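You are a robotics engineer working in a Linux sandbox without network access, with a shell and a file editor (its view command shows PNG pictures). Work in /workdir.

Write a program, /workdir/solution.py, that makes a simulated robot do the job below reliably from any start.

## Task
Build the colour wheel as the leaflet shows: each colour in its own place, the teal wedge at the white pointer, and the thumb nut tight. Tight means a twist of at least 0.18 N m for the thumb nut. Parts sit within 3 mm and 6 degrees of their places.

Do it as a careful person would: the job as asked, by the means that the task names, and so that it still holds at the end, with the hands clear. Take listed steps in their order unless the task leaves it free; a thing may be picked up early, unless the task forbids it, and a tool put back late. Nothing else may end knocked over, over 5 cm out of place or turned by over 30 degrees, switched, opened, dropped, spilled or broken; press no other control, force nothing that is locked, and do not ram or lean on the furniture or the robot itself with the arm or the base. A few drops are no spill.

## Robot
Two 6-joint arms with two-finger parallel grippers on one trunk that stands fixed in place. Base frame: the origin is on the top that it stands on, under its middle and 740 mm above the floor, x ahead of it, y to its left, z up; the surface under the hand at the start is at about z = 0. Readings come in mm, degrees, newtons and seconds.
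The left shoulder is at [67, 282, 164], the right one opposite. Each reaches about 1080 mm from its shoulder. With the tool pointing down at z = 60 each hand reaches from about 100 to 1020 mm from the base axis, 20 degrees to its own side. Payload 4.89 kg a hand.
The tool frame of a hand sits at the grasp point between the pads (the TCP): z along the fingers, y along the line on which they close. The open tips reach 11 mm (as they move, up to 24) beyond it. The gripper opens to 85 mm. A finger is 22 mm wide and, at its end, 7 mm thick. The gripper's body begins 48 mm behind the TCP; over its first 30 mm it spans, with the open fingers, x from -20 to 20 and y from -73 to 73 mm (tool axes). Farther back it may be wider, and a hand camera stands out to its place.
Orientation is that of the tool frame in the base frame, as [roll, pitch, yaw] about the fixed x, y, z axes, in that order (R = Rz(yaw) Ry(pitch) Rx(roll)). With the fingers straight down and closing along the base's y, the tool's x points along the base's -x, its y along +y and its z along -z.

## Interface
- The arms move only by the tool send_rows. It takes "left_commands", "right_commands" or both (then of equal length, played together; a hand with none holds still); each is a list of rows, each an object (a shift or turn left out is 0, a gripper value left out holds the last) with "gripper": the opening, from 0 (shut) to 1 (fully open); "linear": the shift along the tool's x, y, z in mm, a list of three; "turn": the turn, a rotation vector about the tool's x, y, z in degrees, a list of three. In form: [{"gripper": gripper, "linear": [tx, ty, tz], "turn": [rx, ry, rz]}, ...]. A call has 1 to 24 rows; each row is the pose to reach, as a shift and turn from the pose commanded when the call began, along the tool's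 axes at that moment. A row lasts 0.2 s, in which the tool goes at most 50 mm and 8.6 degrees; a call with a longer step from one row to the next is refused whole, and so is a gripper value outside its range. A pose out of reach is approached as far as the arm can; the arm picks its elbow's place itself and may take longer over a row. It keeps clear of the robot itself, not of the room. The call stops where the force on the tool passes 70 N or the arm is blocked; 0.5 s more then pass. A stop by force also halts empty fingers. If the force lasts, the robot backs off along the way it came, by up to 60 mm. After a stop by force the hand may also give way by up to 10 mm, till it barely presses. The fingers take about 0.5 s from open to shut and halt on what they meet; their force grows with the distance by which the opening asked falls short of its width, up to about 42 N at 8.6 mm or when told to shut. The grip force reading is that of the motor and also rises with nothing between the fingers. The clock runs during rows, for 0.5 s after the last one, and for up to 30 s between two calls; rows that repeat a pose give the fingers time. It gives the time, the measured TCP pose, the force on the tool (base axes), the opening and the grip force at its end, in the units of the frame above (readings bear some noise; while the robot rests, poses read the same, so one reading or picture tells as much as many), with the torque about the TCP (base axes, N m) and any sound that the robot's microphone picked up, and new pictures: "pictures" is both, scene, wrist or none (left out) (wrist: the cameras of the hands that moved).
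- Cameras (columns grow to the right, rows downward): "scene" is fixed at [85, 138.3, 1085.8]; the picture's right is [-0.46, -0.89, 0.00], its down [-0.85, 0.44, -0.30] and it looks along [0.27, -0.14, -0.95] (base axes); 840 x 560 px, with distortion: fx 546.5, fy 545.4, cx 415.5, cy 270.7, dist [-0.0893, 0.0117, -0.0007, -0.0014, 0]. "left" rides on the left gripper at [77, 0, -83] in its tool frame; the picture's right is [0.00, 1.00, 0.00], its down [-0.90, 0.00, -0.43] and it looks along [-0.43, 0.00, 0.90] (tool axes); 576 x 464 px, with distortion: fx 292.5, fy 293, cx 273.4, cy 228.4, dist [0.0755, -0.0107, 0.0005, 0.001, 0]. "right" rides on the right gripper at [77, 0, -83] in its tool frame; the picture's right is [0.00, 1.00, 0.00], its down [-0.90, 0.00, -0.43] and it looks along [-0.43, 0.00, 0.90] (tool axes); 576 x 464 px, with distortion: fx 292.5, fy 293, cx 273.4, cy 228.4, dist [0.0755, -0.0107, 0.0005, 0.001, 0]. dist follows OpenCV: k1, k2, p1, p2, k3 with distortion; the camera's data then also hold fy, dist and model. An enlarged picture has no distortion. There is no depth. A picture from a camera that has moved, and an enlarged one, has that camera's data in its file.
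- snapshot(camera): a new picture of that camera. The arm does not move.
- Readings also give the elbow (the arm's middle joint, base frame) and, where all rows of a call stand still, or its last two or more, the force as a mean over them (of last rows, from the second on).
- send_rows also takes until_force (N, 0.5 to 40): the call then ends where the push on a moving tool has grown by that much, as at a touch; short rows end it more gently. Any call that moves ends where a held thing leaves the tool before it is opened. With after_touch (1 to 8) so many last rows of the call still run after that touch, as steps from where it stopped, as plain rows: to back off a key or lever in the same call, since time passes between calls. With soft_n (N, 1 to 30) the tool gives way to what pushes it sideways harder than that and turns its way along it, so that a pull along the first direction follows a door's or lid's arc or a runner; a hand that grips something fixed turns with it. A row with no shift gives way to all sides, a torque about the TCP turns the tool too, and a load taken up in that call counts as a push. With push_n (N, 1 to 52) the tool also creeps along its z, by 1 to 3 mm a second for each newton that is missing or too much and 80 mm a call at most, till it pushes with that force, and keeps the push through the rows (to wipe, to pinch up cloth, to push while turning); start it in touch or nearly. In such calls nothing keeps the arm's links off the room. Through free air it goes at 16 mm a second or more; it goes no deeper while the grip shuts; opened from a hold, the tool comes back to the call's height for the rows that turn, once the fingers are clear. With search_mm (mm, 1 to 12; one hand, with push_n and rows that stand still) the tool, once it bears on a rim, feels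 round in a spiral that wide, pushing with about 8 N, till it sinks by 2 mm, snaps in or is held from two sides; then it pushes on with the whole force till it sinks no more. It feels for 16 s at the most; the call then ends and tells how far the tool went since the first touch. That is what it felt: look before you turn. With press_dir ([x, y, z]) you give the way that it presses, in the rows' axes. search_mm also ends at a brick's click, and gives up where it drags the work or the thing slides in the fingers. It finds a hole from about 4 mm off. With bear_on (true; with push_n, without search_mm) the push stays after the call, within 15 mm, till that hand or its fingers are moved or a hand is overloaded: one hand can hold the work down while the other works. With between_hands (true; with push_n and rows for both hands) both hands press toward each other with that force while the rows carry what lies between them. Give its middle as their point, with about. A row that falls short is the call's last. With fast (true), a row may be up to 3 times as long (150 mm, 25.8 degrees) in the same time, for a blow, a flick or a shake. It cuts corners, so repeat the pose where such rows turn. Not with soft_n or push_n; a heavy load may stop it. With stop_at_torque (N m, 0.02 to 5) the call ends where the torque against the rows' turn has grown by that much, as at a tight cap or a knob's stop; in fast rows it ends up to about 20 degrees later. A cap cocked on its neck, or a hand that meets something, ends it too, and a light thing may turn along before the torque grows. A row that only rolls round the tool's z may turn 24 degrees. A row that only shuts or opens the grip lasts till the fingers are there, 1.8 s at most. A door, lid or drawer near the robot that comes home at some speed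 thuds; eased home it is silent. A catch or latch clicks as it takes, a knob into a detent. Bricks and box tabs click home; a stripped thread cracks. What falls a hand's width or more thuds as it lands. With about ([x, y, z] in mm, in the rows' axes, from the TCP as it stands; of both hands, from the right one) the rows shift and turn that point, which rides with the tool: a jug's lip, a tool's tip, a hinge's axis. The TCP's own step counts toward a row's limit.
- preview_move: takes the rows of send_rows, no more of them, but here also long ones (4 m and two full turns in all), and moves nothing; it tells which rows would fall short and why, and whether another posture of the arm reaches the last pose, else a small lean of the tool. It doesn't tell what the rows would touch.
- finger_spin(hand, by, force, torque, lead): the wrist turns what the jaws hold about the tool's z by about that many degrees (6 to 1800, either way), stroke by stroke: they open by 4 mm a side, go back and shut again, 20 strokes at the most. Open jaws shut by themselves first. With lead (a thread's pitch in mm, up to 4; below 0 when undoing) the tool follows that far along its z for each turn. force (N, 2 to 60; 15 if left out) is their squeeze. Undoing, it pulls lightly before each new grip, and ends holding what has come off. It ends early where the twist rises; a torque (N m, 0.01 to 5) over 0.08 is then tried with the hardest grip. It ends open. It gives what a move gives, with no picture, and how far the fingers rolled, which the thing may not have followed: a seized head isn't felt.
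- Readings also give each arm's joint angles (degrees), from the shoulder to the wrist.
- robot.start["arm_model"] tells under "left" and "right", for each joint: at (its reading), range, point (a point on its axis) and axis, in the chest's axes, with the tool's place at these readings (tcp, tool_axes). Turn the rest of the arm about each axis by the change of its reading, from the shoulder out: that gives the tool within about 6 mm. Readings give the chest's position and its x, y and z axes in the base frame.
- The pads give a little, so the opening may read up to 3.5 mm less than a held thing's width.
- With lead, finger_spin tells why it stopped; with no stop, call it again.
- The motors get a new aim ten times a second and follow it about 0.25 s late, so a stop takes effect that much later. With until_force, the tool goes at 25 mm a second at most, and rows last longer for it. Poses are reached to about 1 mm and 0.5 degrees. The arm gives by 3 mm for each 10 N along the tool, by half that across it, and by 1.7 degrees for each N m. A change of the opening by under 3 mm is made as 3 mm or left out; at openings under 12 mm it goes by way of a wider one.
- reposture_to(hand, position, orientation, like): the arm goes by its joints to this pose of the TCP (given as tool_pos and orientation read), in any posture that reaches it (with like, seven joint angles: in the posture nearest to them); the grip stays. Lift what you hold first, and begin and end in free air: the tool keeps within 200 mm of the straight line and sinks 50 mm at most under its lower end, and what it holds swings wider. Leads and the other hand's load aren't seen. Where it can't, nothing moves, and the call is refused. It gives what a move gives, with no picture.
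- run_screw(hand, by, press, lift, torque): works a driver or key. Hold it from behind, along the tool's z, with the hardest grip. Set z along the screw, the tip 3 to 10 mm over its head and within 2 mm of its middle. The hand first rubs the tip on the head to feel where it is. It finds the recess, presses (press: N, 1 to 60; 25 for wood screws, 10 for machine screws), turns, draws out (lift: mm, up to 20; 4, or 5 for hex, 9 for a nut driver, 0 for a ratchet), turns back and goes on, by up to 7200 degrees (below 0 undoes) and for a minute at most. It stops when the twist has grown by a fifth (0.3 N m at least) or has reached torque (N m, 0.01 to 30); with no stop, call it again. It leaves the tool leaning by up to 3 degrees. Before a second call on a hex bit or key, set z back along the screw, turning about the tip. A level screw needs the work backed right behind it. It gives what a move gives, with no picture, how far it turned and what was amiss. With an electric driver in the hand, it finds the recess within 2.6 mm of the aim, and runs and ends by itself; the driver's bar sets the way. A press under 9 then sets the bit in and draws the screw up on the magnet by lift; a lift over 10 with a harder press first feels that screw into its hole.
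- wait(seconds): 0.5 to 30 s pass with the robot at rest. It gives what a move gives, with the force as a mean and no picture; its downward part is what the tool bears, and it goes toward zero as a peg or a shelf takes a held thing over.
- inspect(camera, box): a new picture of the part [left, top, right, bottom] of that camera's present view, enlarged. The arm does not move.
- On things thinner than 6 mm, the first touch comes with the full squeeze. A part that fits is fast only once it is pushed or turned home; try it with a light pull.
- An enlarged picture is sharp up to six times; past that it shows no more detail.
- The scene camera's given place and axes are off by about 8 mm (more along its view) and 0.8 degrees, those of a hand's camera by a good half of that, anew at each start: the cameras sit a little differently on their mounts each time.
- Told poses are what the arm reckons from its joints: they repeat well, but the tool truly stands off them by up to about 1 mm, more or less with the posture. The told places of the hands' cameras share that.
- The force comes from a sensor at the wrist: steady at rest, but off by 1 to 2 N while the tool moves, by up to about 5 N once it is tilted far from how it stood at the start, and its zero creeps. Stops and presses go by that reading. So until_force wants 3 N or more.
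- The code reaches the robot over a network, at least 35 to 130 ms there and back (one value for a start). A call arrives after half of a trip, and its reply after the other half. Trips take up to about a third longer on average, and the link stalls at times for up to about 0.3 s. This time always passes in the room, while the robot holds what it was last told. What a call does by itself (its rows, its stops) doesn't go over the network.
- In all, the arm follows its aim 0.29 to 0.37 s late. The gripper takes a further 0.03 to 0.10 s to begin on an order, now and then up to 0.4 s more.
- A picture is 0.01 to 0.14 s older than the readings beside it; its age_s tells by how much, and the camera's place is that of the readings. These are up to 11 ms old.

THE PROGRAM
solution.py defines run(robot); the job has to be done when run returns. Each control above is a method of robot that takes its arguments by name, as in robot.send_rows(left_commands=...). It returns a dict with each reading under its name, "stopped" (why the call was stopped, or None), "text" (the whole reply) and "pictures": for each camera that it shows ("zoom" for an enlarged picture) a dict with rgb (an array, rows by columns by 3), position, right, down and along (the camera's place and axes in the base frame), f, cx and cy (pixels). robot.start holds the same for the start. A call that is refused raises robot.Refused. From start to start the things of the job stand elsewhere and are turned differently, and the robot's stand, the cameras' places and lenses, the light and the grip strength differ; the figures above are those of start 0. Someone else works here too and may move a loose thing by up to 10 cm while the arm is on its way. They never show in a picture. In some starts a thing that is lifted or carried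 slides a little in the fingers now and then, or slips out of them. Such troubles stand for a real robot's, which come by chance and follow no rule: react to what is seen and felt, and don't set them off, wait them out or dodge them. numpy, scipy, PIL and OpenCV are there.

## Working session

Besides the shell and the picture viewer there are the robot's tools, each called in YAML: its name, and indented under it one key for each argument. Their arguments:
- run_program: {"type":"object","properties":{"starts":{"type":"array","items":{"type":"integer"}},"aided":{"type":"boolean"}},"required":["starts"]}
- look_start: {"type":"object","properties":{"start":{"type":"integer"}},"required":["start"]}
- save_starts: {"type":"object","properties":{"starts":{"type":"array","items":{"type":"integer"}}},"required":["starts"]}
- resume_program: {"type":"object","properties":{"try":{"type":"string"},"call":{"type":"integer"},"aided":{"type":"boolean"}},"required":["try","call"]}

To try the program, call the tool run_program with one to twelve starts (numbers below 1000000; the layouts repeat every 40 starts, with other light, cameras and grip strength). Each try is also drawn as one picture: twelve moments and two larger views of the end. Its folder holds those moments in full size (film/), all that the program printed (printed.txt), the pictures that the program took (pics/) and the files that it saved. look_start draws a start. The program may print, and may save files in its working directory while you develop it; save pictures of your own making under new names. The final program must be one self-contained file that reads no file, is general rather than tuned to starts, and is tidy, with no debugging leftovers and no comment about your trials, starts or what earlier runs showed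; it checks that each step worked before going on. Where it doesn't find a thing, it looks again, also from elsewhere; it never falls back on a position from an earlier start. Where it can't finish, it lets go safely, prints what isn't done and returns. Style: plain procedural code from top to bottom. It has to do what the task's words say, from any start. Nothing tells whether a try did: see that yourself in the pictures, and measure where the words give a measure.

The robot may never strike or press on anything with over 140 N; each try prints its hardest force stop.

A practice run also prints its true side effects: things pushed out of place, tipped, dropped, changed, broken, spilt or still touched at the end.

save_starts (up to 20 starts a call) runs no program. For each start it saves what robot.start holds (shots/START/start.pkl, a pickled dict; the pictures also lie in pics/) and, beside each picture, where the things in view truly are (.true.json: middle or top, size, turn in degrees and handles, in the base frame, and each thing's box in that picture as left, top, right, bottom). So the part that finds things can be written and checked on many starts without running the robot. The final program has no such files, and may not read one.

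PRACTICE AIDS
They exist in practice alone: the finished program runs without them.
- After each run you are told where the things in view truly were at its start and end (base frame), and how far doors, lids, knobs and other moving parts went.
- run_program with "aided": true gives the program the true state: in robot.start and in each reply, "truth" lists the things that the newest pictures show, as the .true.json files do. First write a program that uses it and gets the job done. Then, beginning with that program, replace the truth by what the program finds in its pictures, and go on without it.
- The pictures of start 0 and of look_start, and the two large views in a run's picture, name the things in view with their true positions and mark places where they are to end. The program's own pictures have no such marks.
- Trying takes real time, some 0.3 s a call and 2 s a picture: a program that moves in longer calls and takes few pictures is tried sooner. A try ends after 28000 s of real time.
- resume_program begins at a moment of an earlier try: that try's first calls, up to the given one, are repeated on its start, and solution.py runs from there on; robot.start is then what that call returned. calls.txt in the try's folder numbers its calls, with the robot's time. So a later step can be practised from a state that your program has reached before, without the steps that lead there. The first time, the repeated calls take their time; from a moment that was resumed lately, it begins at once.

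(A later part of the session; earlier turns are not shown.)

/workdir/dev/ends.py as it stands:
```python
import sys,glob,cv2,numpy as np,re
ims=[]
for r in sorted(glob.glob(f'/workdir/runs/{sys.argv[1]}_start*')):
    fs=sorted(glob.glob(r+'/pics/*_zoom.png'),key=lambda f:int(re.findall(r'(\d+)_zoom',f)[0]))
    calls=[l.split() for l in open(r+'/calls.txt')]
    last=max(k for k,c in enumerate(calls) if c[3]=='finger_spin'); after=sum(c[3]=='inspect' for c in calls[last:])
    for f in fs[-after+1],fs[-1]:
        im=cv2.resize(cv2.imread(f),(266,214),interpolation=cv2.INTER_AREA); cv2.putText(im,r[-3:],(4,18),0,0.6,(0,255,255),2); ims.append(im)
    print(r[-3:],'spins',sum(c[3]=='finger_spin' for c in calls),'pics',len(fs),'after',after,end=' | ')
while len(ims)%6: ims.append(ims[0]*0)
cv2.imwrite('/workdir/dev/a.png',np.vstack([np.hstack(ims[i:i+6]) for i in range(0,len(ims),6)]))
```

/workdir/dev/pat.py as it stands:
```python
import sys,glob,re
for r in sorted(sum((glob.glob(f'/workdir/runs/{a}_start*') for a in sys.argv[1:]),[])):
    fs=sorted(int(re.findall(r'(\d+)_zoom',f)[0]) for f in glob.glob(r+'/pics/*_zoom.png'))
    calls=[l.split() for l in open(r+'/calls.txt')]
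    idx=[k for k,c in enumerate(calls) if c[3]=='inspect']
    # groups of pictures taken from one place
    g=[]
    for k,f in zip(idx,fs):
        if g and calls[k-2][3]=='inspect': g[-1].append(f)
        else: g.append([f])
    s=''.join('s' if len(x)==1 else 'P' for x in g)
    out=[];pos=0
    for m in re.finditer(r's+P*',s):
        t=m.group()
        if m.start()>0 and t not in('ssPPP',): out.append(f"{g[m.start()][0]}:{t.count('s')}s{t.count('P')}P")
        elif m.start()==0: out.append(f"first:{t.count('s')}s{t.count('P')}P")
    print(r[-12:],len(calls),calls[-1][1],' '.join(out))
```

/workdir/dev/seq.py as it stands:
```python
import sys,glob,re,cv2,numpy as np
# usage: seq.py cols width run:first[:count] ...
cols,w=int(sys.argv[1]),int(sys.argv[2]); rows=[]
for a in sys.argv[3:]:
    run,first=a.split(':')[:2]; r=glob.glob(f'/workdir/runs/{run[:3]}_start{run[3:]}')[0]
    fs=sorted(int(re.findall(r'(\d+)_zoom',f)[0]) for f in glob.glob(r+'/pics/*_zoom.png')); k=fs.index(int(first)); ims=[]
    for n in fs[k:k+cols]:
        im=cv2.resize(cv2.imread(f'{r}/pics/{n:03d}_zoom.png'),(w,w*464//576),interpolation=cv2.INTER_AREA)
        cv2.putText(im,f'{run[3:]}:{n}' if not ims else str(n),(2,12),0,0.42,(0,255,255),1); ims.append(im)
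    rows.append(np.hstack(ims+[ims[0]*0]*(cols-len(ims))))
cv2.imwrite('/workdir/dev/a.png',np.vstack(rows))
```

run_program:
  starts: [436,437,438,439,440,441,442,443,444,445,446,447]

```text
start 436: the program ran to its end; ended at 1453 s after 854 calls; force stops 0; side effects: none; picture: runs/047_start436/film.png
truly, at the start (base frame, mm): teal wedge middle [196.0, -268.0, 25.0], turned 3.0 degrees; navy wedge middle [258.0, 229.0, 28.0], turned -65.0 degrees; plum wedge middle [358.0, -244.0, 28.0], turned -110.0 degrees; pink wedge middle [362.0, 230.0, 28.0], turned 90.0 degrees; red wedge middle [208.0, -155.0, 28.0], turned -79.0 degrees; coral wedge middle [458.0, 230.0, 28.0], turned -90.0 degrees; mustard wedge middle [358.0, -151.0, 28.0], turned -65.0 degrees; cream wedge middle [197.0, 372.0, 26.0], turned 88.0 degrees; brown wedge middle [462.0, -150.0, 28.0], turned 90.0 degrees; sage wedge middle [358.0, 325.0, 28.0], turned -80.0 degrees; white sample disc middle [199.0, 485.0, 17.0], turned -107.0 degrees; grey sample disc middle [266.0, 465.0, 23.0], turned 100.0 degrees; black sample disc middle [445.0, 420.0, 23.0], turned -90.0 degrees; gold sample disc middle [460.0, 325.0, 23.0], turned -90.0 degrees; hub plate middle [465.0, -260.0, 21.0], turned -90.0 degrees; steel washer middle [330.0, -345.0, 22.0], turned -90.0 degrees
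truly, at the end (base frame, mm): teal wedge middle [416.0, 41.0, 51.0], turned -90.0 degrees; navy wedge middle [402.0, 5.0, 51.0], turned -126.0 degrees; plum wedge middle [371.0, -19.0, 51.0], turned -162.0 degrees; pink wedge middle [332.0, -20.0, 51.0], turned 162.0 degrees; red wedge middle [300.0, 4.0, 51.0], turned 126.0 degrees; coral wedge middle [288.0, 41.0, 51.0], turned 90.0 degrees; mustard wedge middle [300.0, 79.0, 51.0], turned 55.0 degrees; cream wedge middle [331.0, 102.0, 51.0], turned 18.0 degrees; brown wedge middle [371.0, 102.0, 51.0], turned -19.0 degrees; sage wedge middle [402.0, 78.0, 51.0], turned -54.0 degrees; white sample disc middle [447.0, 137.0, 47.0], turned 146.0 degrees; grey sample disc middle [447.0, -54.0, 47.0], turned 13.0 degrees; black sample disc middle [256.0, -55.0, 47.0], turned -166.0 degrees; gold sample disc middle [255.0, 137.0, 47.0], turned -136.0 degrees; hub plate middle [351.0, 42.0, 59.0], turned -58.0 degrees; steel washer middle [351.0, 41.0, 70.0], turned -40.0 degrees
The wheel is built and the thumb nut is tight.

start 437: the program ran to its end; ended at 1315 s after 802 calls; force stops 0; side effects: none; picture: runs/047_start437/film.png
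truly, at the start (base frame, mm): teal wedge middle [167.0, -310.0, 20.0], turned -57.0 degrees; navy wedge middle [159.0, 251.0, 16.0], turned -79.0 degrees; plum wedge middle [358.0, -244.0, 28.0], turned -110.0 degrees; pink wedge middle [362.0, 230.0, 28.0], turned 90.0 degrees; red wedge middle [258.0, -150.0, 28.0], turned -80.0 degrees; coral wedge middle [458.0, 230.0, 28.0], turned -90.0 degrees; mustard wedge middle [358.0, -151.0, 28.0], turned -65.0 degrees; cream wedge middle [258.0, 326.0, 28.0], turned -110.0 degrees; brown wedge middle [462.0, -150.0, 28.0], turned 90.0 degrees; sage wedge middle [358.0, 325.0, 28.0], turned -80.0 degrees; white sample disc middle [267.0, 453.0, 23.0], turned -101.0 degrees; grey sample disc middle [209.0, 464.0, 23.0], turned 114.0 degrees; black sample disc middle [445.0, 420.0, 23.0], turned -90.0 degrees; gold sample disc middle [460.0, 325.0, 23.0], turned -90.0 degrees; hub plate middle [465.0, -260.0, 21.0], turned -90.0 degrees; steel washer middle [330.0, -345.0, 22.0], turned -90.0 degrees
truly, at the end (base frame, mm): teal wedge middle [417.0, 42.0, 51.0], turned -90.0 degrees; navy wedge middle [405.0, 4.0, 51.0], turned -126.0 degrees; plum wedge middle [372.0, -18.0, 51.0], turned -162.0 degrees; pink wedge middle [333.0, -18.0, 51.0], turned 162.0 degrees; red wedge middle [301.0, 5.0, 51.0], turned 126.0 degrees; coral wedge middle [289.0, 42.0, 51.0], turned 91.0 degrees; mustard wedge middle [301.0, 80.0, 51.0], turned 53.0 degrees; cream wedge middle [333.0, 102.0, 51.0], turned 18.0 degrees; brown wedge middle [372.0, 103.0, 51.0], turned -18.0 degrees; sage wedge middle [405.0, 79.0, 51.0], turned -54.0 degrees; white sample disc middle [449.0, 138.0, 47.0], turned -161.0 degrees; grey sample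 disc middle [448.0, -54.0, 47.0], turned 158.0 degrees; black sample disc middle [256.0, -54.0, 47.0], turned -164.0 degrees; gold sample disc middle [257.0, 138.0, 47.0], turned -121.0 degrees; hub plate middle [353.0, 42.0, 59.0], turned -59.0 degrees; steel washer middle [353.0, 42.0, 70.0], turned -39.0 degrees
The wheel is built and the thumb nut is tight.

start 438: the program ran to its end; ended at 1470 s after 965 calls; force stops 0; side effects: none; picture: runs/047_start438/film.png
truly, at the start (base frame, mm): teal wedge middle [166.0, -261.0, 20.0], turned -59.0 degrees; navy wedge middle [258.0, 229.0, 28.0], turned -65.0 degrees; plum wedge middle [358.0, -244.0, 28.0], turned -110.0 degrees; pink wedge middle [362.0, 230.0, 28.0], turned 90.0 degrees; red wedge middle [225.0, -156.0, 28.0], turned 128.0 degrees; coral wedge middle [478.0, 248.0, 28.0], turned -83.0 degrees; mustard wedge middle [382.0, -146.0, 28.0], turned 176.0 degrees; cream wedge middle [273.0, 325.0, 28.0], turned 6.0 degrees; brown wedge middle [462.0, -150.0, 28.0], turned 90.0 degrees; sage wedge middle [358.0, 325.0, 28.0], turned -80.0 degrees; white sample disc middle [250.0, 462.0, 23.0], turned -160.0 degrees; grey sample disc middle [181.0, 412.0, 18.0], turned 86.0 degrees; black sample disc middle [445.0, 420.0, 23.0], turned -90.0 degrees; gold sample disc middle [312.0, 403.0, 23.0], turned 96.0 degrees; hub plate middle [465.0, -260.0, 21.0], turned -90.0 degrees; steel washer middle [330.0, -345.0, 22.0], turned -90.0 degrees
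truly, at the end (base frame, mm): coral wedge middle [289.0, 42.0, 51.0], turned 90.0 degrees; mustard wedge middle [302.0, 79.0, 51.0], turned 54.0 degrees; grey sample disc middle [448.0, -55.0, 47.0], turned -72.0 degrees; gold sample disc middle [257.0, 138.0, 47.0], turned 36.0 degrees
The wheel is built and the thumb nut is tight.

start 439: the program ran to its end; ended at 1531 s after 994 calls; force stops 0; side effects: none; picture: runs/047_start439/film.png
truly, at the start (base frame, mm): teal wedge middle [155.0, -304.0, 16.0], turned -19.0 degrees; navy wedge middle [270.0, 266.0, 28.0], turned 3.0 degrees; plum wedge middle [358.0, -244.0, 28.0], turned -110.0 degrees; pink wedge middle [362.0, 230.0, 28.0], turned 90.0 degrees; red wedge middle [158.0, -194.0, 16.0], turned 176.0 degrees; coral wedge middle [458.0, 230.0, 28.0], turned -90.0 degrees; mustard wedge middle [358.0, -151.0, 28.0], turned -65.0 degrees; cream wedge middle [165.0, 336.0, 16.0], turned -67.0 degrees; brown wedge middle [462.0, -150.0, 28.0], turned 90.0 degrees; sage wedge middle [358.0, 325.0, 28.0], turned -80.0 degrees; white sample disc middle [245.0, 484.0, 17.0], turned 153.0 degrees; grey sample disc middle [214.0, 413.0, 23.0], turned -60.0 degrees; black sample disc middle [445.0, 420.0, 23.0], turned -90.0 degrees; gold sample disc middle [318.0, 445.0, 23.0], turned -15.0 degrees; hub plate middle [465.0, -260.0, 21.0], turned -90.0 degrees; steel washer middle [330.0, -345.0, 22.0], turned -90.0 degrees
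truly, at the end (base frame, mm): teal wedge middle [416.0, 38.0, 51.0], turned -90.0 degrees; navy wedge middle [404.0, 1.0, 51.0], turned -126.0 degrees; plum wedge middle [372.0, -22.0, 51.0], turned -162.0 degrees; pink wedge middle [333.0, -22.0, 51.0], turned 162.0 degrees; red wedge middle [301.0, 2.0, 51.0], turned 126.0 degrees; coral wedge middle [290.0, 39.0, 51.0], turned 89.0 degrees; mustard wedge middle [302.0, 76.0, 51.0], turned 54.0 degrees; cream wedge middle [334.0, 98.0, 51.0], turned 18.0 degrees; brown wedge middle [373.0, 99.0, 51.0], turned -18.0 degrees; sage wedge middle [404.0, 75.0, 51.0], turned -54.0 degrees; white sample disc middle [449.0, 134.0, 47.0], turned 58.0 degrees; grey sample disc middle [448.0, -59.0, 47.0], turned 3.0 degrees; black sample disc middle [256.0, -57.0, 47.0], turned 63.0 degrees; gold sample disc middle [258.0, 135.0, 47.0], turned -86.0 degrees; hub plate middle [352.0, 38.0, 59.0], turned -44.0 degrees; steel washer middle [352.0, 38.0, 70.0], turned -39.0 degrees
The wheel is built and the thumb nut is tight.

start 440: the program ran to its end; ended at 1271 s after 821 calls; force stops 0; side effects: none; picture: runs/047_start440/film.png
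truly, at the start (base frame, mm): teal wedge middle [167.0, -248.0, 16.0], turned -100.0 degrees; navy wedge middle [226.0, 247.0, 28.0], turned 128.0 degrees; plum wedge middle [358.0, -244.0, 28.0], turned -110.0 degrees; pink wedge middle [362.0, 230.0, 28.0], turned 90.0 degrees; red wedge middle [185.0, -154.0, 21.0], turned -174.0 degrees; coral wedge middle [458.0, 230.0, 28.0], turned -90.0 degrees; mustard wedge middle [358.0, -151.0, 28.0], turned -65.0 degrees; cream wedge middle [212.0, 347.0, 28.0], turned 95.0 degrees; brown wedge middle [462.0, -150.0, 28.0], turned 90.0 degrees; sage wedge middle [358.0, 325.0, 28.0], turned -80.0 degrees; white sample disc middle [316.0, 480.0, 18.0], turned 171.0 degrees; black sample disc middle [445.0, 420.0, 23.0], turned -90.0 degrees; gold sample disc middle [460.0, 325.0, 23.0], turned -90.0 degrees; hub plate middle [465.0, -260.0, 21.0], turned -90.0 degrees; steel washer middle [330.0, -345.0, 22.0], turned -90.0 degrees; light switch rocker middle [735.0, 400.0, 453.0], turned to 7.0 degrees (shut -7.0, open 7.0)
truly, at the end (base frame, mm): teal wedge middle [416.0, 41.0, 51.0], turned -90.0 degrees; navy wedge middle [403.0, 5.0, 51.0], turned -127.0 degrees; plum wedge middle [372.0, -19.0, 51.0], turned -163.0 degrees; pink wedge middle [332.0, -18.0, 51.0], turned 162.0 degrees; red wedge middle [301.0, 5.0, 51.0], turned 125.0 degrees; coral wedge middle [290.0, 42.0, 51.0], turned 89.0 degrees; mustard wedge middle [302.0, 80.0, 51.0], turned 54.0 degrees; cream wedge middle [333.0, 103.0, 51.0], turned 18.0 degrees; brown wedge middle [373.0, 102.0, 51.0], turned -18.0 degrees; sage wedge middle [404.0, 78.0, 51.0], turned -54.0 degrees; white sample disc middle [449.0, 137.0, 47.0], turned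 80.0 degrees; grey sample disc middle [448.0, -55.0, 47.0], turned -104.0 degrees; black sample disc middle [256.0, -54.0, 47.0], turned -162.0 degrees; gold sample disc middle [257.0, 139.0, 47.0], turned -125.0 degrees; hub plate middle [352.0, 41.0, 59.0], turned -46.0 degrees; steel washer middle [352.0, 41.0, 70.0], turned -29.0 degrees
truly, parts that move: light switch rocker turns from -7 (shut) to 7 (open) degrees: 7 at the start, 7 to 7 on the way, 7 at the end
The wheel is built and the thumb nut is tight.

start 441: the program ran to its end; ended at 1331 s after 827 calls; force stops 0; side effects: none; picture: runs/047_start441/film.png
truly, at the start (base frame, mm): teal wedge middle [222.0, -265.0, 28.0], turned -25.0 degrees; navy wedge middle [169.0, 197.0, 16.0], turned -87.0 degrees; plum wedge middle [358.0, -244.0, 28.0], turned -110.0 degrees; pink wedge middle [362.0, 230.0, 28.0], turned 90.0 degrees; red wedge middle [181.0, -148.0, 22.0], turned 86.0 degrees; coral wedge middle [458.0, 230.0, 28.0], turned -90.0 degrees; mustard wedge middle [358.0, -151.0, 28.0], turned -65.0 degrees; cream wedge middle [165.0, 307.0, 16.0], turned -108.0 degrees; brown wedge middle [462.0, -150.0, 28.0], turned 90.0 degrees; sage wedge middle [272.0, 331.0, 28.0], turned 7.0 degrees; white sample disc middle [355.0, 420.0, 23.0], turned -90.0 degrees; grey sample disc middle [290.0, 460.0, 23.0], turned 168.0 degrees; black sample disc middle [445.0, 420.0, 23.0], turned -90.0 degrees; gold sample disc middle [460.0, 325.0, 23.0], turned -90.0 degrees; hub plate middle [465.0, -260.0, 21.0], turned -90.0 degrees; steel washer middle [330.0, -345.0, 22.0], turned -90.0 degrees
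truly, at the end (base frame, mm): teal wedge middle [417.0, 41.0, 51.0], turned -90.0 degrees; navy wedge middle [404.0, 4.0, 51.0], turned -126.0 degrees; plum wedge middle [373.0, -19.0, 51.0], turned -162.0 degrees; pink wedge middle [334.0, -19.0, 51.0], turned 161.0 degrees; red wedge middle [302.0, 4.0, 51.0], turned 126.0 degrees; coral wedge middle [291.0, 42.0, 51.0], turned 90.0 degrees; mustard wedge middle [302.0, 80.0, 51.0], turned 54.0 degrees; cream wedge middle [335.0, 102.0, 51.0], turned 18.0 degrees; brown wedge middle [373.0, 102.0, 51.0], turned -18.0 degrees; sage wedge middle [405.0, 79.0, 51.0], turned -54.0 degrees; white sample disc middle [450.0, 137.0, 47.0], turned -149.0 degrees; grey sample disc middle [450.0, -55.0, 47.0], turned 83.0 degrees; black sample disc middle [258.0, -54.0, 47.0], turned -165.0 degrees; gold sample disc middle [258.0, 138.0, 47.0], turned -131.0 degrees; hub plate middle [353.0, 42.0, 59.0], turned -59.0 degrees; thumb nut middle [354.0, 42.0, 85.0], turned -88.0 degrees
The wheel is built and the thumb nut is tight.

start 442: the program ran to its end; ended at 1363 s after 902 calls; force stops 0; side effects: none; picture: runs/047_start442/film.png
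truly, at the start (base frame, mm): teal wedge middle [183.0, -261.0, 16.0], turned 16.0 degrees; navy wedge middle [258.0, 229.0, 28.0], turned -65.0 degrees; plum wedge middle [358.0, -244.0, 28.0], turned -110.0 degrees; pink wedge middle [362.0, 230.0, 28.0], turned 90.0 degrees; red wedge middle [258.0, -150.0, 28.0], turned -80.0 degrees; coral wedge middle [458.0, 230.0, 28.0], turned -90.0 degrees; mustard wedge middle [358.0, -151.0, 28.0], turned -65.0 degrees; cream wedge middle [233.0, 343.0, 28.0], turned 81.0 degrees; brown wedge middle [462.0, -150.0, 28.0], turned 90.0 degrees; sage wedge middle [358.0, 325.0, 28.0], turned -80.0 degrees; white sample disc middle [355.0, 420.0, 23.0], turned -90.0 degrees; grey sample disc middle [268.0, 479.0, 19.0], turned -135.0 degrees; black sample disc middle [445.0, 420.0, 23.0], turned -90.0 degrees; gold sample disc middle [460.0, 325.0, 23.0], turned -90.0 degrees; hub plate middle [465.0, -260.0, 21.0], turned -90.0 degrees; steel washer middle [330.0, -345.0, 22.0], turned -90.0 degrees
truly, at the end (base frame, mm): teal wedge middle [418.0, 38.0, 51.0], turned -90.0 degrees; navy wedge middle [405.0, 2.0, 51.0], turned -126.0 degrees; plum wedge middle [373.0, -21.0, 51.0], turned -162.0 degrees; pink wedge middle [334.0, -22.0, 51.0], turned 162.0 degrees; red wedge middle [302.0, 2.0, 51.0], turned 126.0 degrees; coral wedge middle [290.0, 39.0, 51.0], turned 90.0 degrees; mustard wedge middle [303.0, 76.0, 51.0], turned 54.0 degrees; cream wedge middle [334.0, 98.0, 51.0], turned 18.0 degrees; brown wedge middle [373.0, 99.0, 51.0], turned -18.0 degrees; sage wedge middle [405.0, 76.0, 51.0], turned -54.0 degrees; white sample disc middle [450.0, 135.0, 47.0], turned -134.0 degrees; grey sample disc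 middle [450.0, -58.0, 47.0], turned 118.0 degrees; black sample disc middle [257.0, -57.0, 47.0], turned -168.0 degrees; gold sample disc middle [258.0, 135.0, 47.0], turned -125.0 degrees; hub plate middle [354.0, 38.0, 59.0], turned -46.0 degrees; steel washer middle [354.0, 38.0, 70.0], turned -41.0 degrees
The wheel is built and the thumb nut is tight.

start 443: the program ran to its end; ended at 1430 s after 882 calls; force stops 0; side effects: none; picture: runs/047_start443/film.png
truly, at the start (base frame, mm): teal wedge middle [164.0, -267.0, 16.0], turned -177.0 degrees; navy wedge middle [258.0, 179.0, 28.0], turned -65.0 degrees; plum wedge middle [358.0, -294.0, 28.0], turned -110.0 degrees; pink wedge middle [362.0, 180.0, 28.0], turned 90.0 degrees; red wedge middle [257.0, -233.0, 28.0], turned 9.0 degrees; coral wedge middle [484.0, 171.0, 28.0], turned -163.0 degrees; mustard wedge middle [358.0, -201.0, 28.0], turned -65.0 degrees; cream wedge middle [243.0, 278.0, 28.0], turned 24.0 degrees; brown wedge middle [462.0, -200.0, 28.0], turned 90.0 degrees; sage wedge middle [358.0, 275.0, 28.0], turned -80.0 degrees; white sample disc middle [208.0, 375.0, 23.0], turned 85.0 degrees; grey sample disc middle [265.0, 370.0, 23.0], turned -90.0 degrees; black sample disc middle [445.0, 370.0, 23.0], turned -90.0 degrees; gold sample disc middle [460.0, 275.0, 23.0], turned -90.0 degrees; hub plate middle [465.0, -310.0, 21.0], turned -90.0 degrees; steel washer middle [330.0, -395.0, 22.0], turned -90.0 degrees
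truly, at the end (base frame, mm): teal wedge middle [415.0, -8.0, 51.0], turned -89.0 degrees; navy wedge middle [402.0, -44.0, 51.0], turned -125.0 degrees; plum wedge middle [371.0, -69.0, 51.0], turned -161.0 degrees; pink wedge middle [332.0, -68.0, 51.0], turned 163.0 degrees; red wedge middle [300.0, -45.0, 51.0], turned 126.0 degrees; coral wedge middle [287.0, -8.0, 51.0], turned 90.0 degrees; mustard wedge middle [300.0, 30.0, 51.0], turned 54.0 degrees; cream wedge middle [332.0, 53.0, 51.0], turned 18.0 degrees; brown wedge middle [370.0, 52.0, 51.0], turned -18.0 degrees; sage wedge middle [403.0, 30.0, 51.0], turned -53.0 degrees; white sample disc middle [446.0, 89.0, 47.0], turned 50.0 degrees; grey sample disc middle [448.0, -103.0, 47.0], turned -151.0 degrees; black sample disc middle [256.0, -104.0, 47.0], turned -159.0 degrees; gold sample disc middle [254.0, 88.0, 47.0], turned -153.0 degrees; hub plate middle [351.0, -7.0, 59.0], turned -53.0 degrees; steel washer middle [351.0, -8.0, 70.0], turned -26.0 degrees
The wheel is built and the thumb nut is tight.

start 444: the program ran to its end; ended at 1324 s after 848 calls; force stops 0; side effects: none; picture: runs/047_start444/film.png
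truly, at the start (base frame, mm): teal wedge middle [232.0, -281.0, 28.0], turned 75.0 degrees; navy wedge middle [175.0, 222.0, 19.0], turned -172.0 degrees; plum wedge middle [358.0, -244.0, 28.0], turned -110.0 degrees; pink wedge middle [362.0, 230.0, 28.0], turned 90.0 degrees; red wedge middle [215.0, -170.0, 28.0], turned 160.0 degrees; coral wedge middle [482.0, 255.0, 28.0], turned -90.0 degrees; mustard wedge middle [358.0, -151.0, 28.0], turned -65.0 degrees; cream wedge middle [164.0, 355.0, 16.0], turned -114.0 degrees; brown wedge middle [462.0, -150.0, 28.0], turned 90.0 degrees; sage wedge middle [358.0, 325.0, 28.0], turned -80.0 degrees; white sample disc middle [323.0, 479.0, 19.0], turned 176.0 degrees; grey sample disc middle [208.0, 454.0, 23.0], turned -89.0 degrees; black sample disc middle [445.0, 420.0, 23.0], turned -90.0 degrees; gold sample disc middle [460.0, 325.0, 23.0], turned -90.0 degrees; hub plate middle [465.0, -260.0, 21.0], turned -90.0 degrees; steel washer middle [330.0, -345.0, 22.0], turned -90.0 degrees
truly, at the end (base frame, mm): teal wedge middle [417.0, 40.0, 51.0], turned -90.0 degrees; navy wedge middle [405.0, 3.0, 51.0], turned -126.0 degrees; plum wedge middle [373.0, -21.0, 51.0], turned -162.0 degrees; pink wedge middle [334.0, -21.0, 51.0], turned 162.0 degrees; red wedge middle [302.0, 3.0, 51.0], turned 126.0 degrees; coral wedge middle [290.0, 40.0, 51.0], turned 90.0 degrees; mustard wedge middle [302.0, 77.0, 51.0], turned 54.0 degrees; cream wedge middle [334.0, 101.0, 51.0], turned 18.0 degrees; brown wedge middle [374.0, 101.0, 51.0], turned -18.0 degrees; sage wedge middle [406.0, 77.0, 51.0], turned -54.0 degrees; white sample disc middle [449.0, 136.0, 47.0], turned 87.0 degrees; grey sample disc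 middle [449.0, -56.0, 47.0], turned -29.0 degrees; black sample disc middle [257.0, -56.0, 47.0], turned -157.0 degrees; gold sample disc middle [257.0, 136.0, 47.0], turned -148.0 degrees; hub plate middle [354.0, 41.0, 59.0], turned -47.0 degrees; thumb nut middle [354.0, 40.0, 85.0], turned -67.0 degrees
The wheel is built and the thumb nut is tight.

start 445: the program ran to its end; ended at 1448 s after 928 calls; force stops 0; side effects: none; picture: runs/047_start445/film.png
truly, at the start (base frame, mm): teal wedge middle [227.0, -313.0, 28.0], turned 126.0 degrees; navy wedge middle [194.0, 226.0, 24.0], turned -143.0 degrees; plum wedge middle [358.0, -244.0, 28.0], turned -110.0 degrees; pink wedge middle [362.0, 230.0, 28.0], turned 90.0 degrees; red wedge middle [240.0, -154.0, 28.0], turned 105.0 degrees; coral wedge middle [458.0, 230.0, 28.0], turned -90.0 degrees; mustard wedge middle [358.0, -151.0, 28.0], turned -65.0 degrees; cream wedge middle [246.0, 349.0, 28.0], turned 176.0 degrees; brown wedge middle [462.0, -150.0, 28.0], turned 90.0 degrees; sage wedge middle [358.0, 325.0, 28.0], turned -80.0 degrees; white sample disc middle [355.0, 420.0, 23.0], turned -90.0 degrees; grey sample disc middle [214.0, 483.0, 18.0], turned -18.0 degrees; black sample disc middle [445.0, 420.0, 23.0], turned -90.0 degrees; gold sample disc middle [460.0, 325.0, 23.0], turned -90.0 degrees; hub plate middle [465.0, -260.0, 21.0], turned -90.0 degrees; steel washer middle [330.0, -345.0, 22.0], turned -90.0 degrees
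truly, at the end (base frame, mm): teal wedge middle [417.0, 41.0, 51.0], turned -90.0 degrees; navy wedge middle [404.0, 4.0, 51.0], turned -126.0 degrees; plum wedge middle [372.0, -19.0, 51.0], turned -163.0 degrees; pink wedge middle [333.0, -19.0, 51.0], turned 162.0 degrees; red wedge middle [301.0, 3.0, 51.0], turned 126.0 degrees; coral wedge middle [289.0, 42.0, 51.0], turned 90.0 degrees; mustard wedge middle [302.0, 79.0, 51.0], turned 54.0 degrees; cream wedge middle [334.0, 101.0, 51.0], turned 17.0 degrees; brown wedge middle [373.0, 102.0, 51.0], turned -18.0 degrees; sage wedge middle [405.0, 79.0, 51.0], turned -54.0 degrees; white sample disc middle [450.0, 137.0, 47.0], turned -133.0 degrees; grey sample disc middle [449.0, -54.0, 47.0], turned 130.0 degrees; black sample disc middle [257.0, -54.0, 47.0], turned -162.0 degrees; gold sample disc middle [258.0, 138.0, 47.0], turned -122.0 degrees; hub plate middle [353.0, 42.0, 59.0], turned -52.0 degrees; steel washer middle [353.0, 41.0, 70.0], turned -25.0 degrees
The wheel is built and the thumb nut is tight.

start 446: the program ran to its end; ended at 1268 s after 854 calls; force stops 0; side effects: none; picture: runs/047_start446/film.png
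truly, at the start (base frame, mm): teal wedge middle [185.0, -311.0, 28.0], turned -47.0 degrees; navy wedge middle [208.0, 179.0, 28.0], turned -65.0 degrees; plum wedge middle [308.0, -294.0, 28.0], turned -110.0 degrees; pink wedge middle [312.0, 180.0, 28.0], turned 90.0 degrees; red wedge middle [208.0, -200.0, 28.0], turned -80.0 degrees; coral wedge middle [408.0, 180.0, 28.0], turned -90.0 degrees; mustard wedge middle [308.0, -201.0, 28.0], turned -65.0 degrees; cream wedge middle [208.0, 276.0, 28.0], turned -110.0 degrees; brown wedge middle [412.0, -200.0, 28.0], turned 90.0 degrees; sage wedge middle [308.0, 275.0, 28.0], turned -80.0 degrees; white sample disc middle [305.0, 370.0, 23.0], turned -90.0 degrees; black sample disc middle [395.0, 370.0, 23.0], turned -90.0 degrees; gold sample disc middle [410.0, 275.0, 23.0], turned -90.0 degrees; hub plate middle [415.0, -310.0, 21.0], turned -90.0 degrees; steel washer middle [280.0, -395.0, 22.0], turned -90.0 degrees; light switch rocker middle [685.0, 350.0, 453.0], turned to 7.0 degrees (shut -7.0, open 7.0)
truly, at the end (base frame, mm): teal wedge middle [367.0, -12.0, 51.0], turned -90.0 degrees; navy wedge middle [355.0, -49.0, 51.0], turned -126.0 degrees; plum wedge middle [323.0, -73.0, 51.0], turned -162.0 degrees; pink wedge middle [283.0, -72.0, 51.0], turned 162.0 degrees; red wedge middle [252.0, -49.0, 51.0], turned 126.0 degrees; coral wedge middle [240.0, -12.0, 51.0], turned 90.0 degrees; mustard wedge middle [252.0, 25.0, 51.0], turned 54.0 degrees; cream wedge middle [283.0, 48.0, 51.0], turned 18.0 degrees; brown wedge middle [323.0, 48.0, 51.0], turned -18.0 degrees; sage wedge middle [355.0, 25.0, 51.0], turned -54.0 degrees; white sample disc middle [399.0, 84.0, 47.0], turned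 -136.0 degrees; grey sample disc middle [399.0, -108.0, 47.0], turned -140.0 degrees; black sample disc middle [207.0, -108.0, 47.0], turned -169.0 degrees; gold sample disc middle [207.0, 84.0, 47.0], turned -136.0 degrees; hub plate middle [304.0, -12.0, 59.0], turned -49.0 degrees; thumb nut middle [303.0, -12.0, 85.0], turned -143.0 degrees
truly, parts that move: light switch rocker turns from -7 (shut) to 7 (open) degrees: 7 at the start, 7 to 7 on the way, 7 at the end
The wheel is built and the thumb nut is tight.

start 447: the program ran to its end; ended at 1429 s after 898 calls; force stops 0; side effects: none; picture: runs/047_start447/film.png
truly, at the start (base frame, mm): teal wedge middle [232.0, -287.0, 28.0], turned -179.0 degrees; navy wedge middle [170.0, 229.0, 20.0], turned -47.0 degrees; plum wedge middle [358.0, -244.0, 28.0], turned -110.0 degrees; pink wedge middle [362.0, 230.0, 28.0], turned 90.0 degrees; red wedge middle [258.0, -150.0, 28.0], turned -80.0 degrees; coral wedge middle [458.0, 230.0, 28.0], turned -90.0 degrees; mustard wedge middle [358.0, -151.0, 28.0], turned -65.0 degrees; cream wedge middle [187.0, 337.0, 21.0], turned -21.0 degrees; brown wedge middle [478.0, -147.0, 28.0], turned 12.0 degrees; sage wedge middle [358.0, 325.0, 28.0], turned -80.0 degrees; white sample disc middle [316.0, 483.0, 17.0], turned 117.0 degrees; grey sample disc middle [180.0, 429.0, 18.0], turned 94.0 degrees; black sample disc middle [445.0, 420.0, 23.0], turned -90.0 degrees; gold sample disc middle [460.0, 325.0, 23.0], turned -90.0 degrees; hub plate middle [465.0, -260.0, 21.0], turned -90.0 degrees; steel washer middle [330.0, -345.0, 22.0], turned -90.0 degrees
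truly, at the end (base frame, mm): teal wedge middle [417.0, 39.0, 51.0], turned -90.0 degrees; navy wedge middle [404.0, 2.0, 51.0], turned -126.0 degrees; plum wedge middle [373.0, -21.0, 51.0], turned -162.0 degrees; pink wedge middle [334.0, -22.0, 51.0], turned 161.0 degrees; red wedge middle [302.0, 1.0, 51.0], turned 126.0 degrees; coral wedge middle [290.0, 39.0, 51.0], turned 91.0 degrees; mustard wedge middle [302.0, 77.0, 51.0], turned 54.0 degrees; cream wedge middle [335.0, 98.0, 51.0], turned 18.0 degrees; brown wedge middle [373.0, 100.0, 51.0], turned -17.0 degrees; sage wedge middle [405.0, 76.0, 51.0], turned -54.0 degrees; white sample disc middle [450.0, 134.0, 47.0], turned 28.0 degrees; grey sample disc middle [449.0, -58.0, 47.0], turned -8.0 degrees; black sample disc middle [257.0, -57.0, 47.0], turned -163.0 degrees; gold sample disc middle [258.0, 135.0, 47.0], turned -135.0 degrees; hub plate middle [353.0, 39.0, 59.0], turned -56.0 degrees; thumb nut middle [354.0, 39.0, 85.0], turned 62.0 degrees
The wheel is built and the thumb nut is tight.
```

```bash
cd /workdir; python3 dev/ends.py 047; echo; python3 dev/pat.py 047
```

```text
436 spins 3 pics 170 after 4 | 437 spins 3 pics 165 after 4 | 438 spins 3 pics 202 after 16 | 439 spins 3 pics 195 after 16 | 440 spins 3 pics 165 after 4 | 441 spins 3 pics 173 after 10 | 442 spins 3 pics 183 after 10 | 443 spins 3 pics 176 after 4 | 444 spins 3 pics 177 after 10 | 445 spins 3 pics 189 after 10 | 446 spins 3 pics 180 after 10 | 447 spins 3 pics 177 after 4 | 
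047_start436 854 1452.6 first:19s3P 450:6s3P 562:3s3P 722:1s2P 785:3s3P 826:4s3P 907:2s0P
047_start437 802 1315.1 first:19s3P 520:3s3P 682:1s2P 742:3s3P 784:3s3P 853:2s0P
047_start438 965 1469.6 first:19s3P 522:3s3P 567:27s3P 807:1s2P 869:3s3P 910:3s3P 988:2s4P
047_start439 994 1531.0 first:19s3P 525:3s3P 606:2s4P 665:13s3P 834:3s3P 882:3s3P 924:6s3P 1012:2s4P
047_start440 821 1271.1 first:19s3P 278:4s3P 528:5s3P 577:4s3P 719:3s3P 762:3s3P 802:3s3P 873:2s0P
047_start441 827 1331.0 first:19s3P 516:3s3P 644:4s3P 692:1s2P 751:3s3P 793:3s3P 863:2s2P
047_start442 902 1362.7 first:19s3P 525:3s3P 568:8s3P 717:1s2P 779:3s3P 823:9s3P 936:2s2P
047_start443 882 1430.4 first:19s3P 525:3s3P 652:11s3P 752:1s2P 809:3s3P 852:3s4P 935:2s0P
047_start444 848 1323.5 first:19s3P 521:5s3P 647:6s3P 714:1s2P 776:3s3P 817:3s3P 884:2s2P
047_start445 928 1447.7 first:19s3P 401:3s3P 529:3s3P 575:23s3P 784:3s3P 829:3s3P 872:5s3P 966:2s2P
047_start446 854 1267.9 first:19s3P 515:3s3P 676:1s2P 737:3s3P 781:1s2P 801:5s3P 886:2s2P
047_start447 898 1428.5 first:19s3P 490:2s4P 536:3s3P 579:5s3P 736:1s2P 757:6s3P 823:3s3P 866:6s3P 951:2s0P
```

View /workdir/dev/a.png

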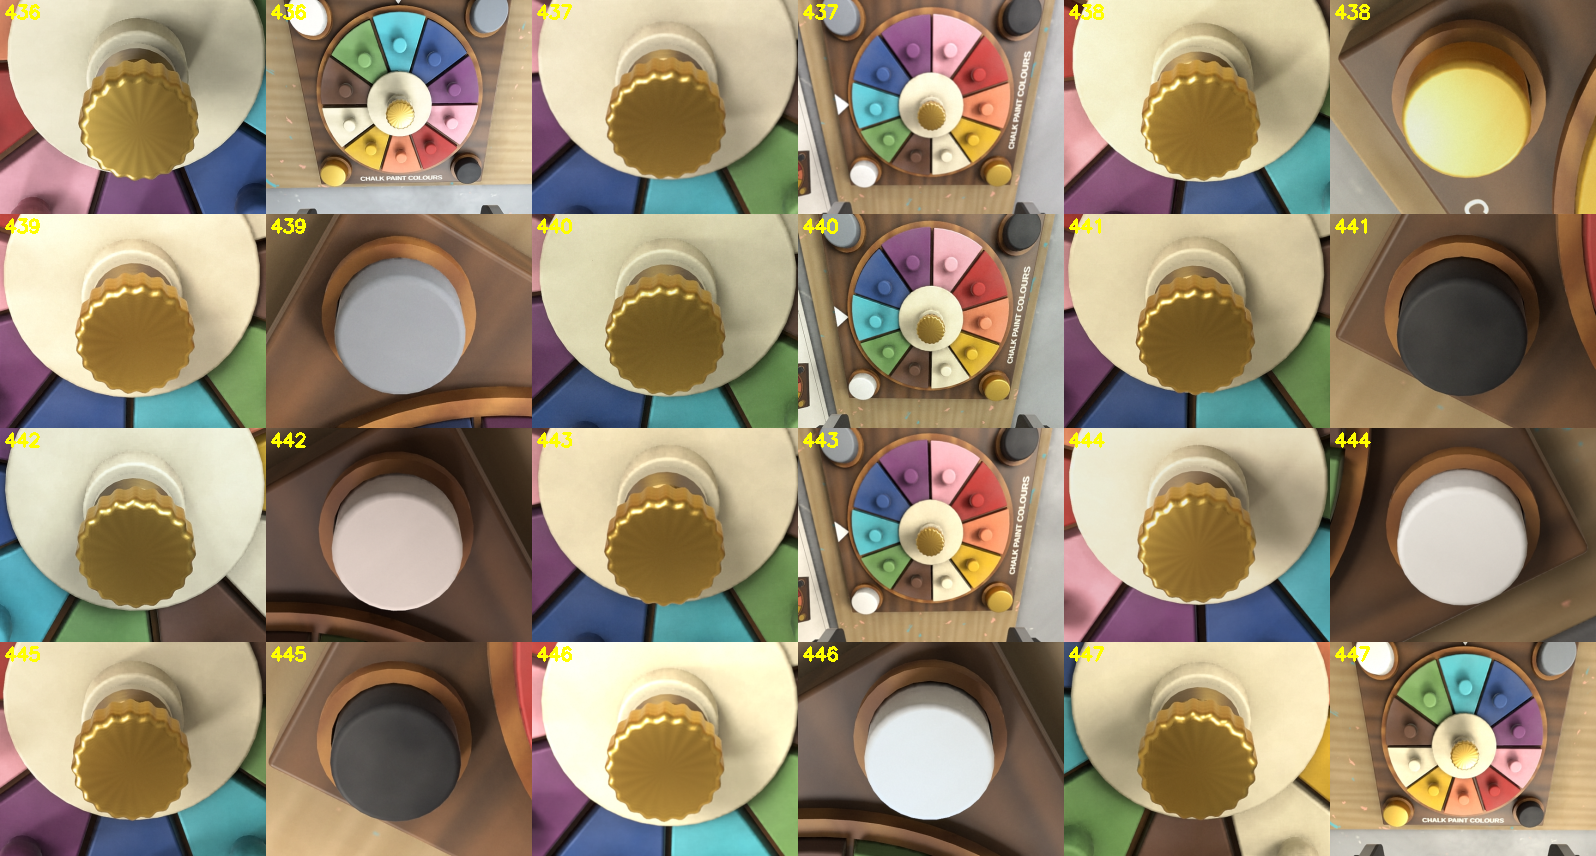

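View /workdir/runs/047_start438/film.png

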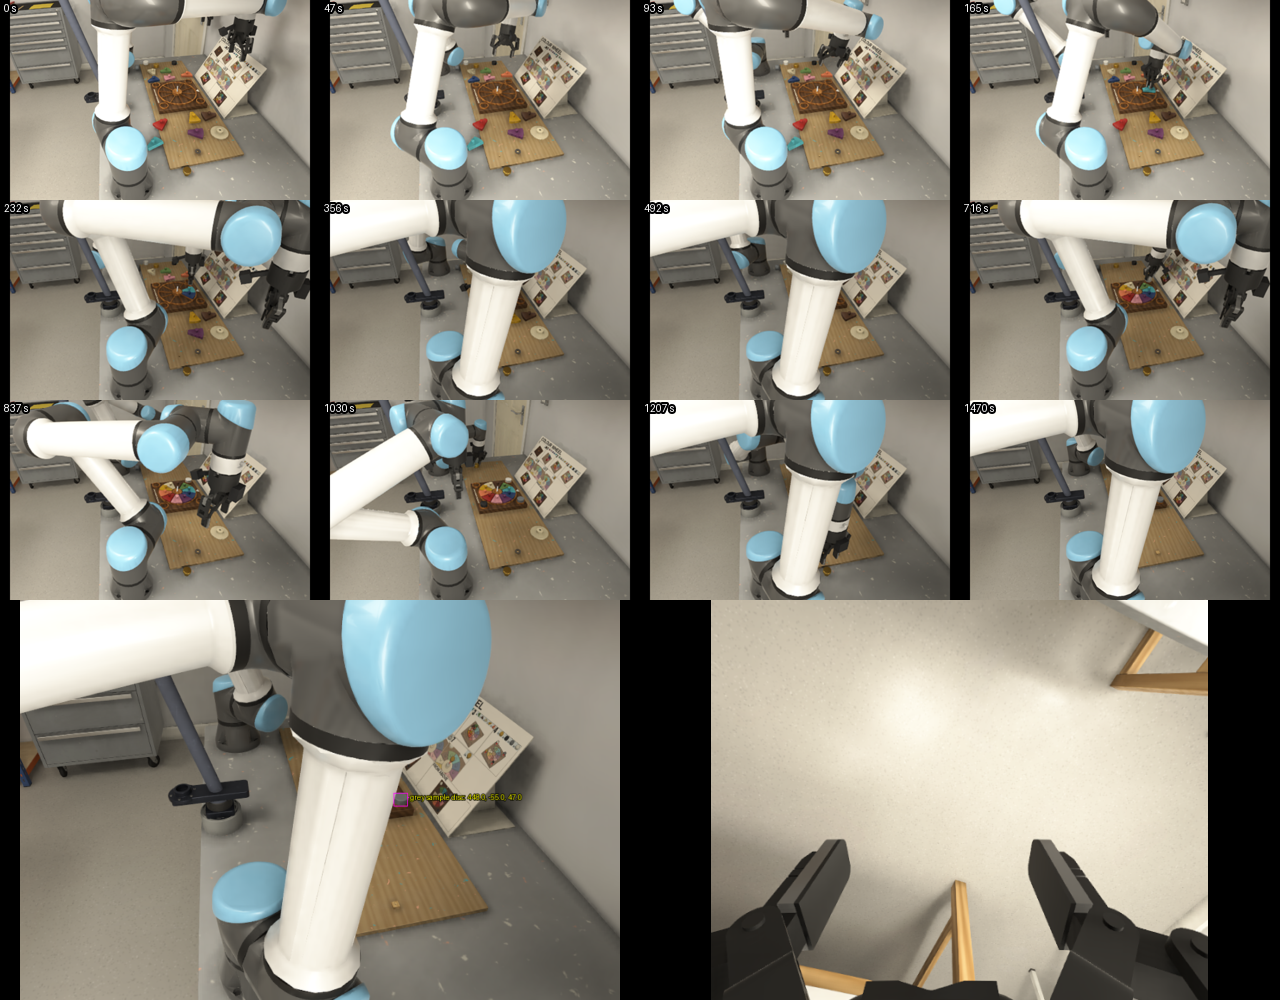

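```bash
cd /workdir; python3 - <<'E'
import glob,re
for s,f in (438,567),(445,575),(438,988):
    r=f'runs/047_start{s}'
    fs=sorted(int(re.findall(r'(\d+)_zoom',x)[0]) for x in glob.glob(r+'/pics/*_zoom.png')); k=fs.index(f); print(s,fs[k:k+30])
E
python3 dev/seq.py 14 140 047438:567 047445:575 047439:665 047443:652 047442:568 047442:823 047436:450 047444:647 047447:757 047446:781 047439:924 047447:866; cp dev/a.png dev/b.png; python3 dev/seq.py 2 576 047438:988
```

```text
438 [567, 571, 575, 580, 584, 588, 594, 598, 602, 606, 613, 617, 621, 625, 629, 633, 637, 641, 646, 650, 654, 659, 663, 667, 679, 688, 692, 705, 708, 711]
445 [575, 579, 583, 587, 591, 595, 601, 605, 610, 614, 620, 624, 628, 632, 636, 641, 645, 649, 653, 657, 662, 666, 670, 683, 685, 688, 690, 700, 702, 707]
438 [988, 992, 996, 998, 1000, 1005, 1007, 1009, 1013, 1015, 1017, 1021, 1023, 1025]
```

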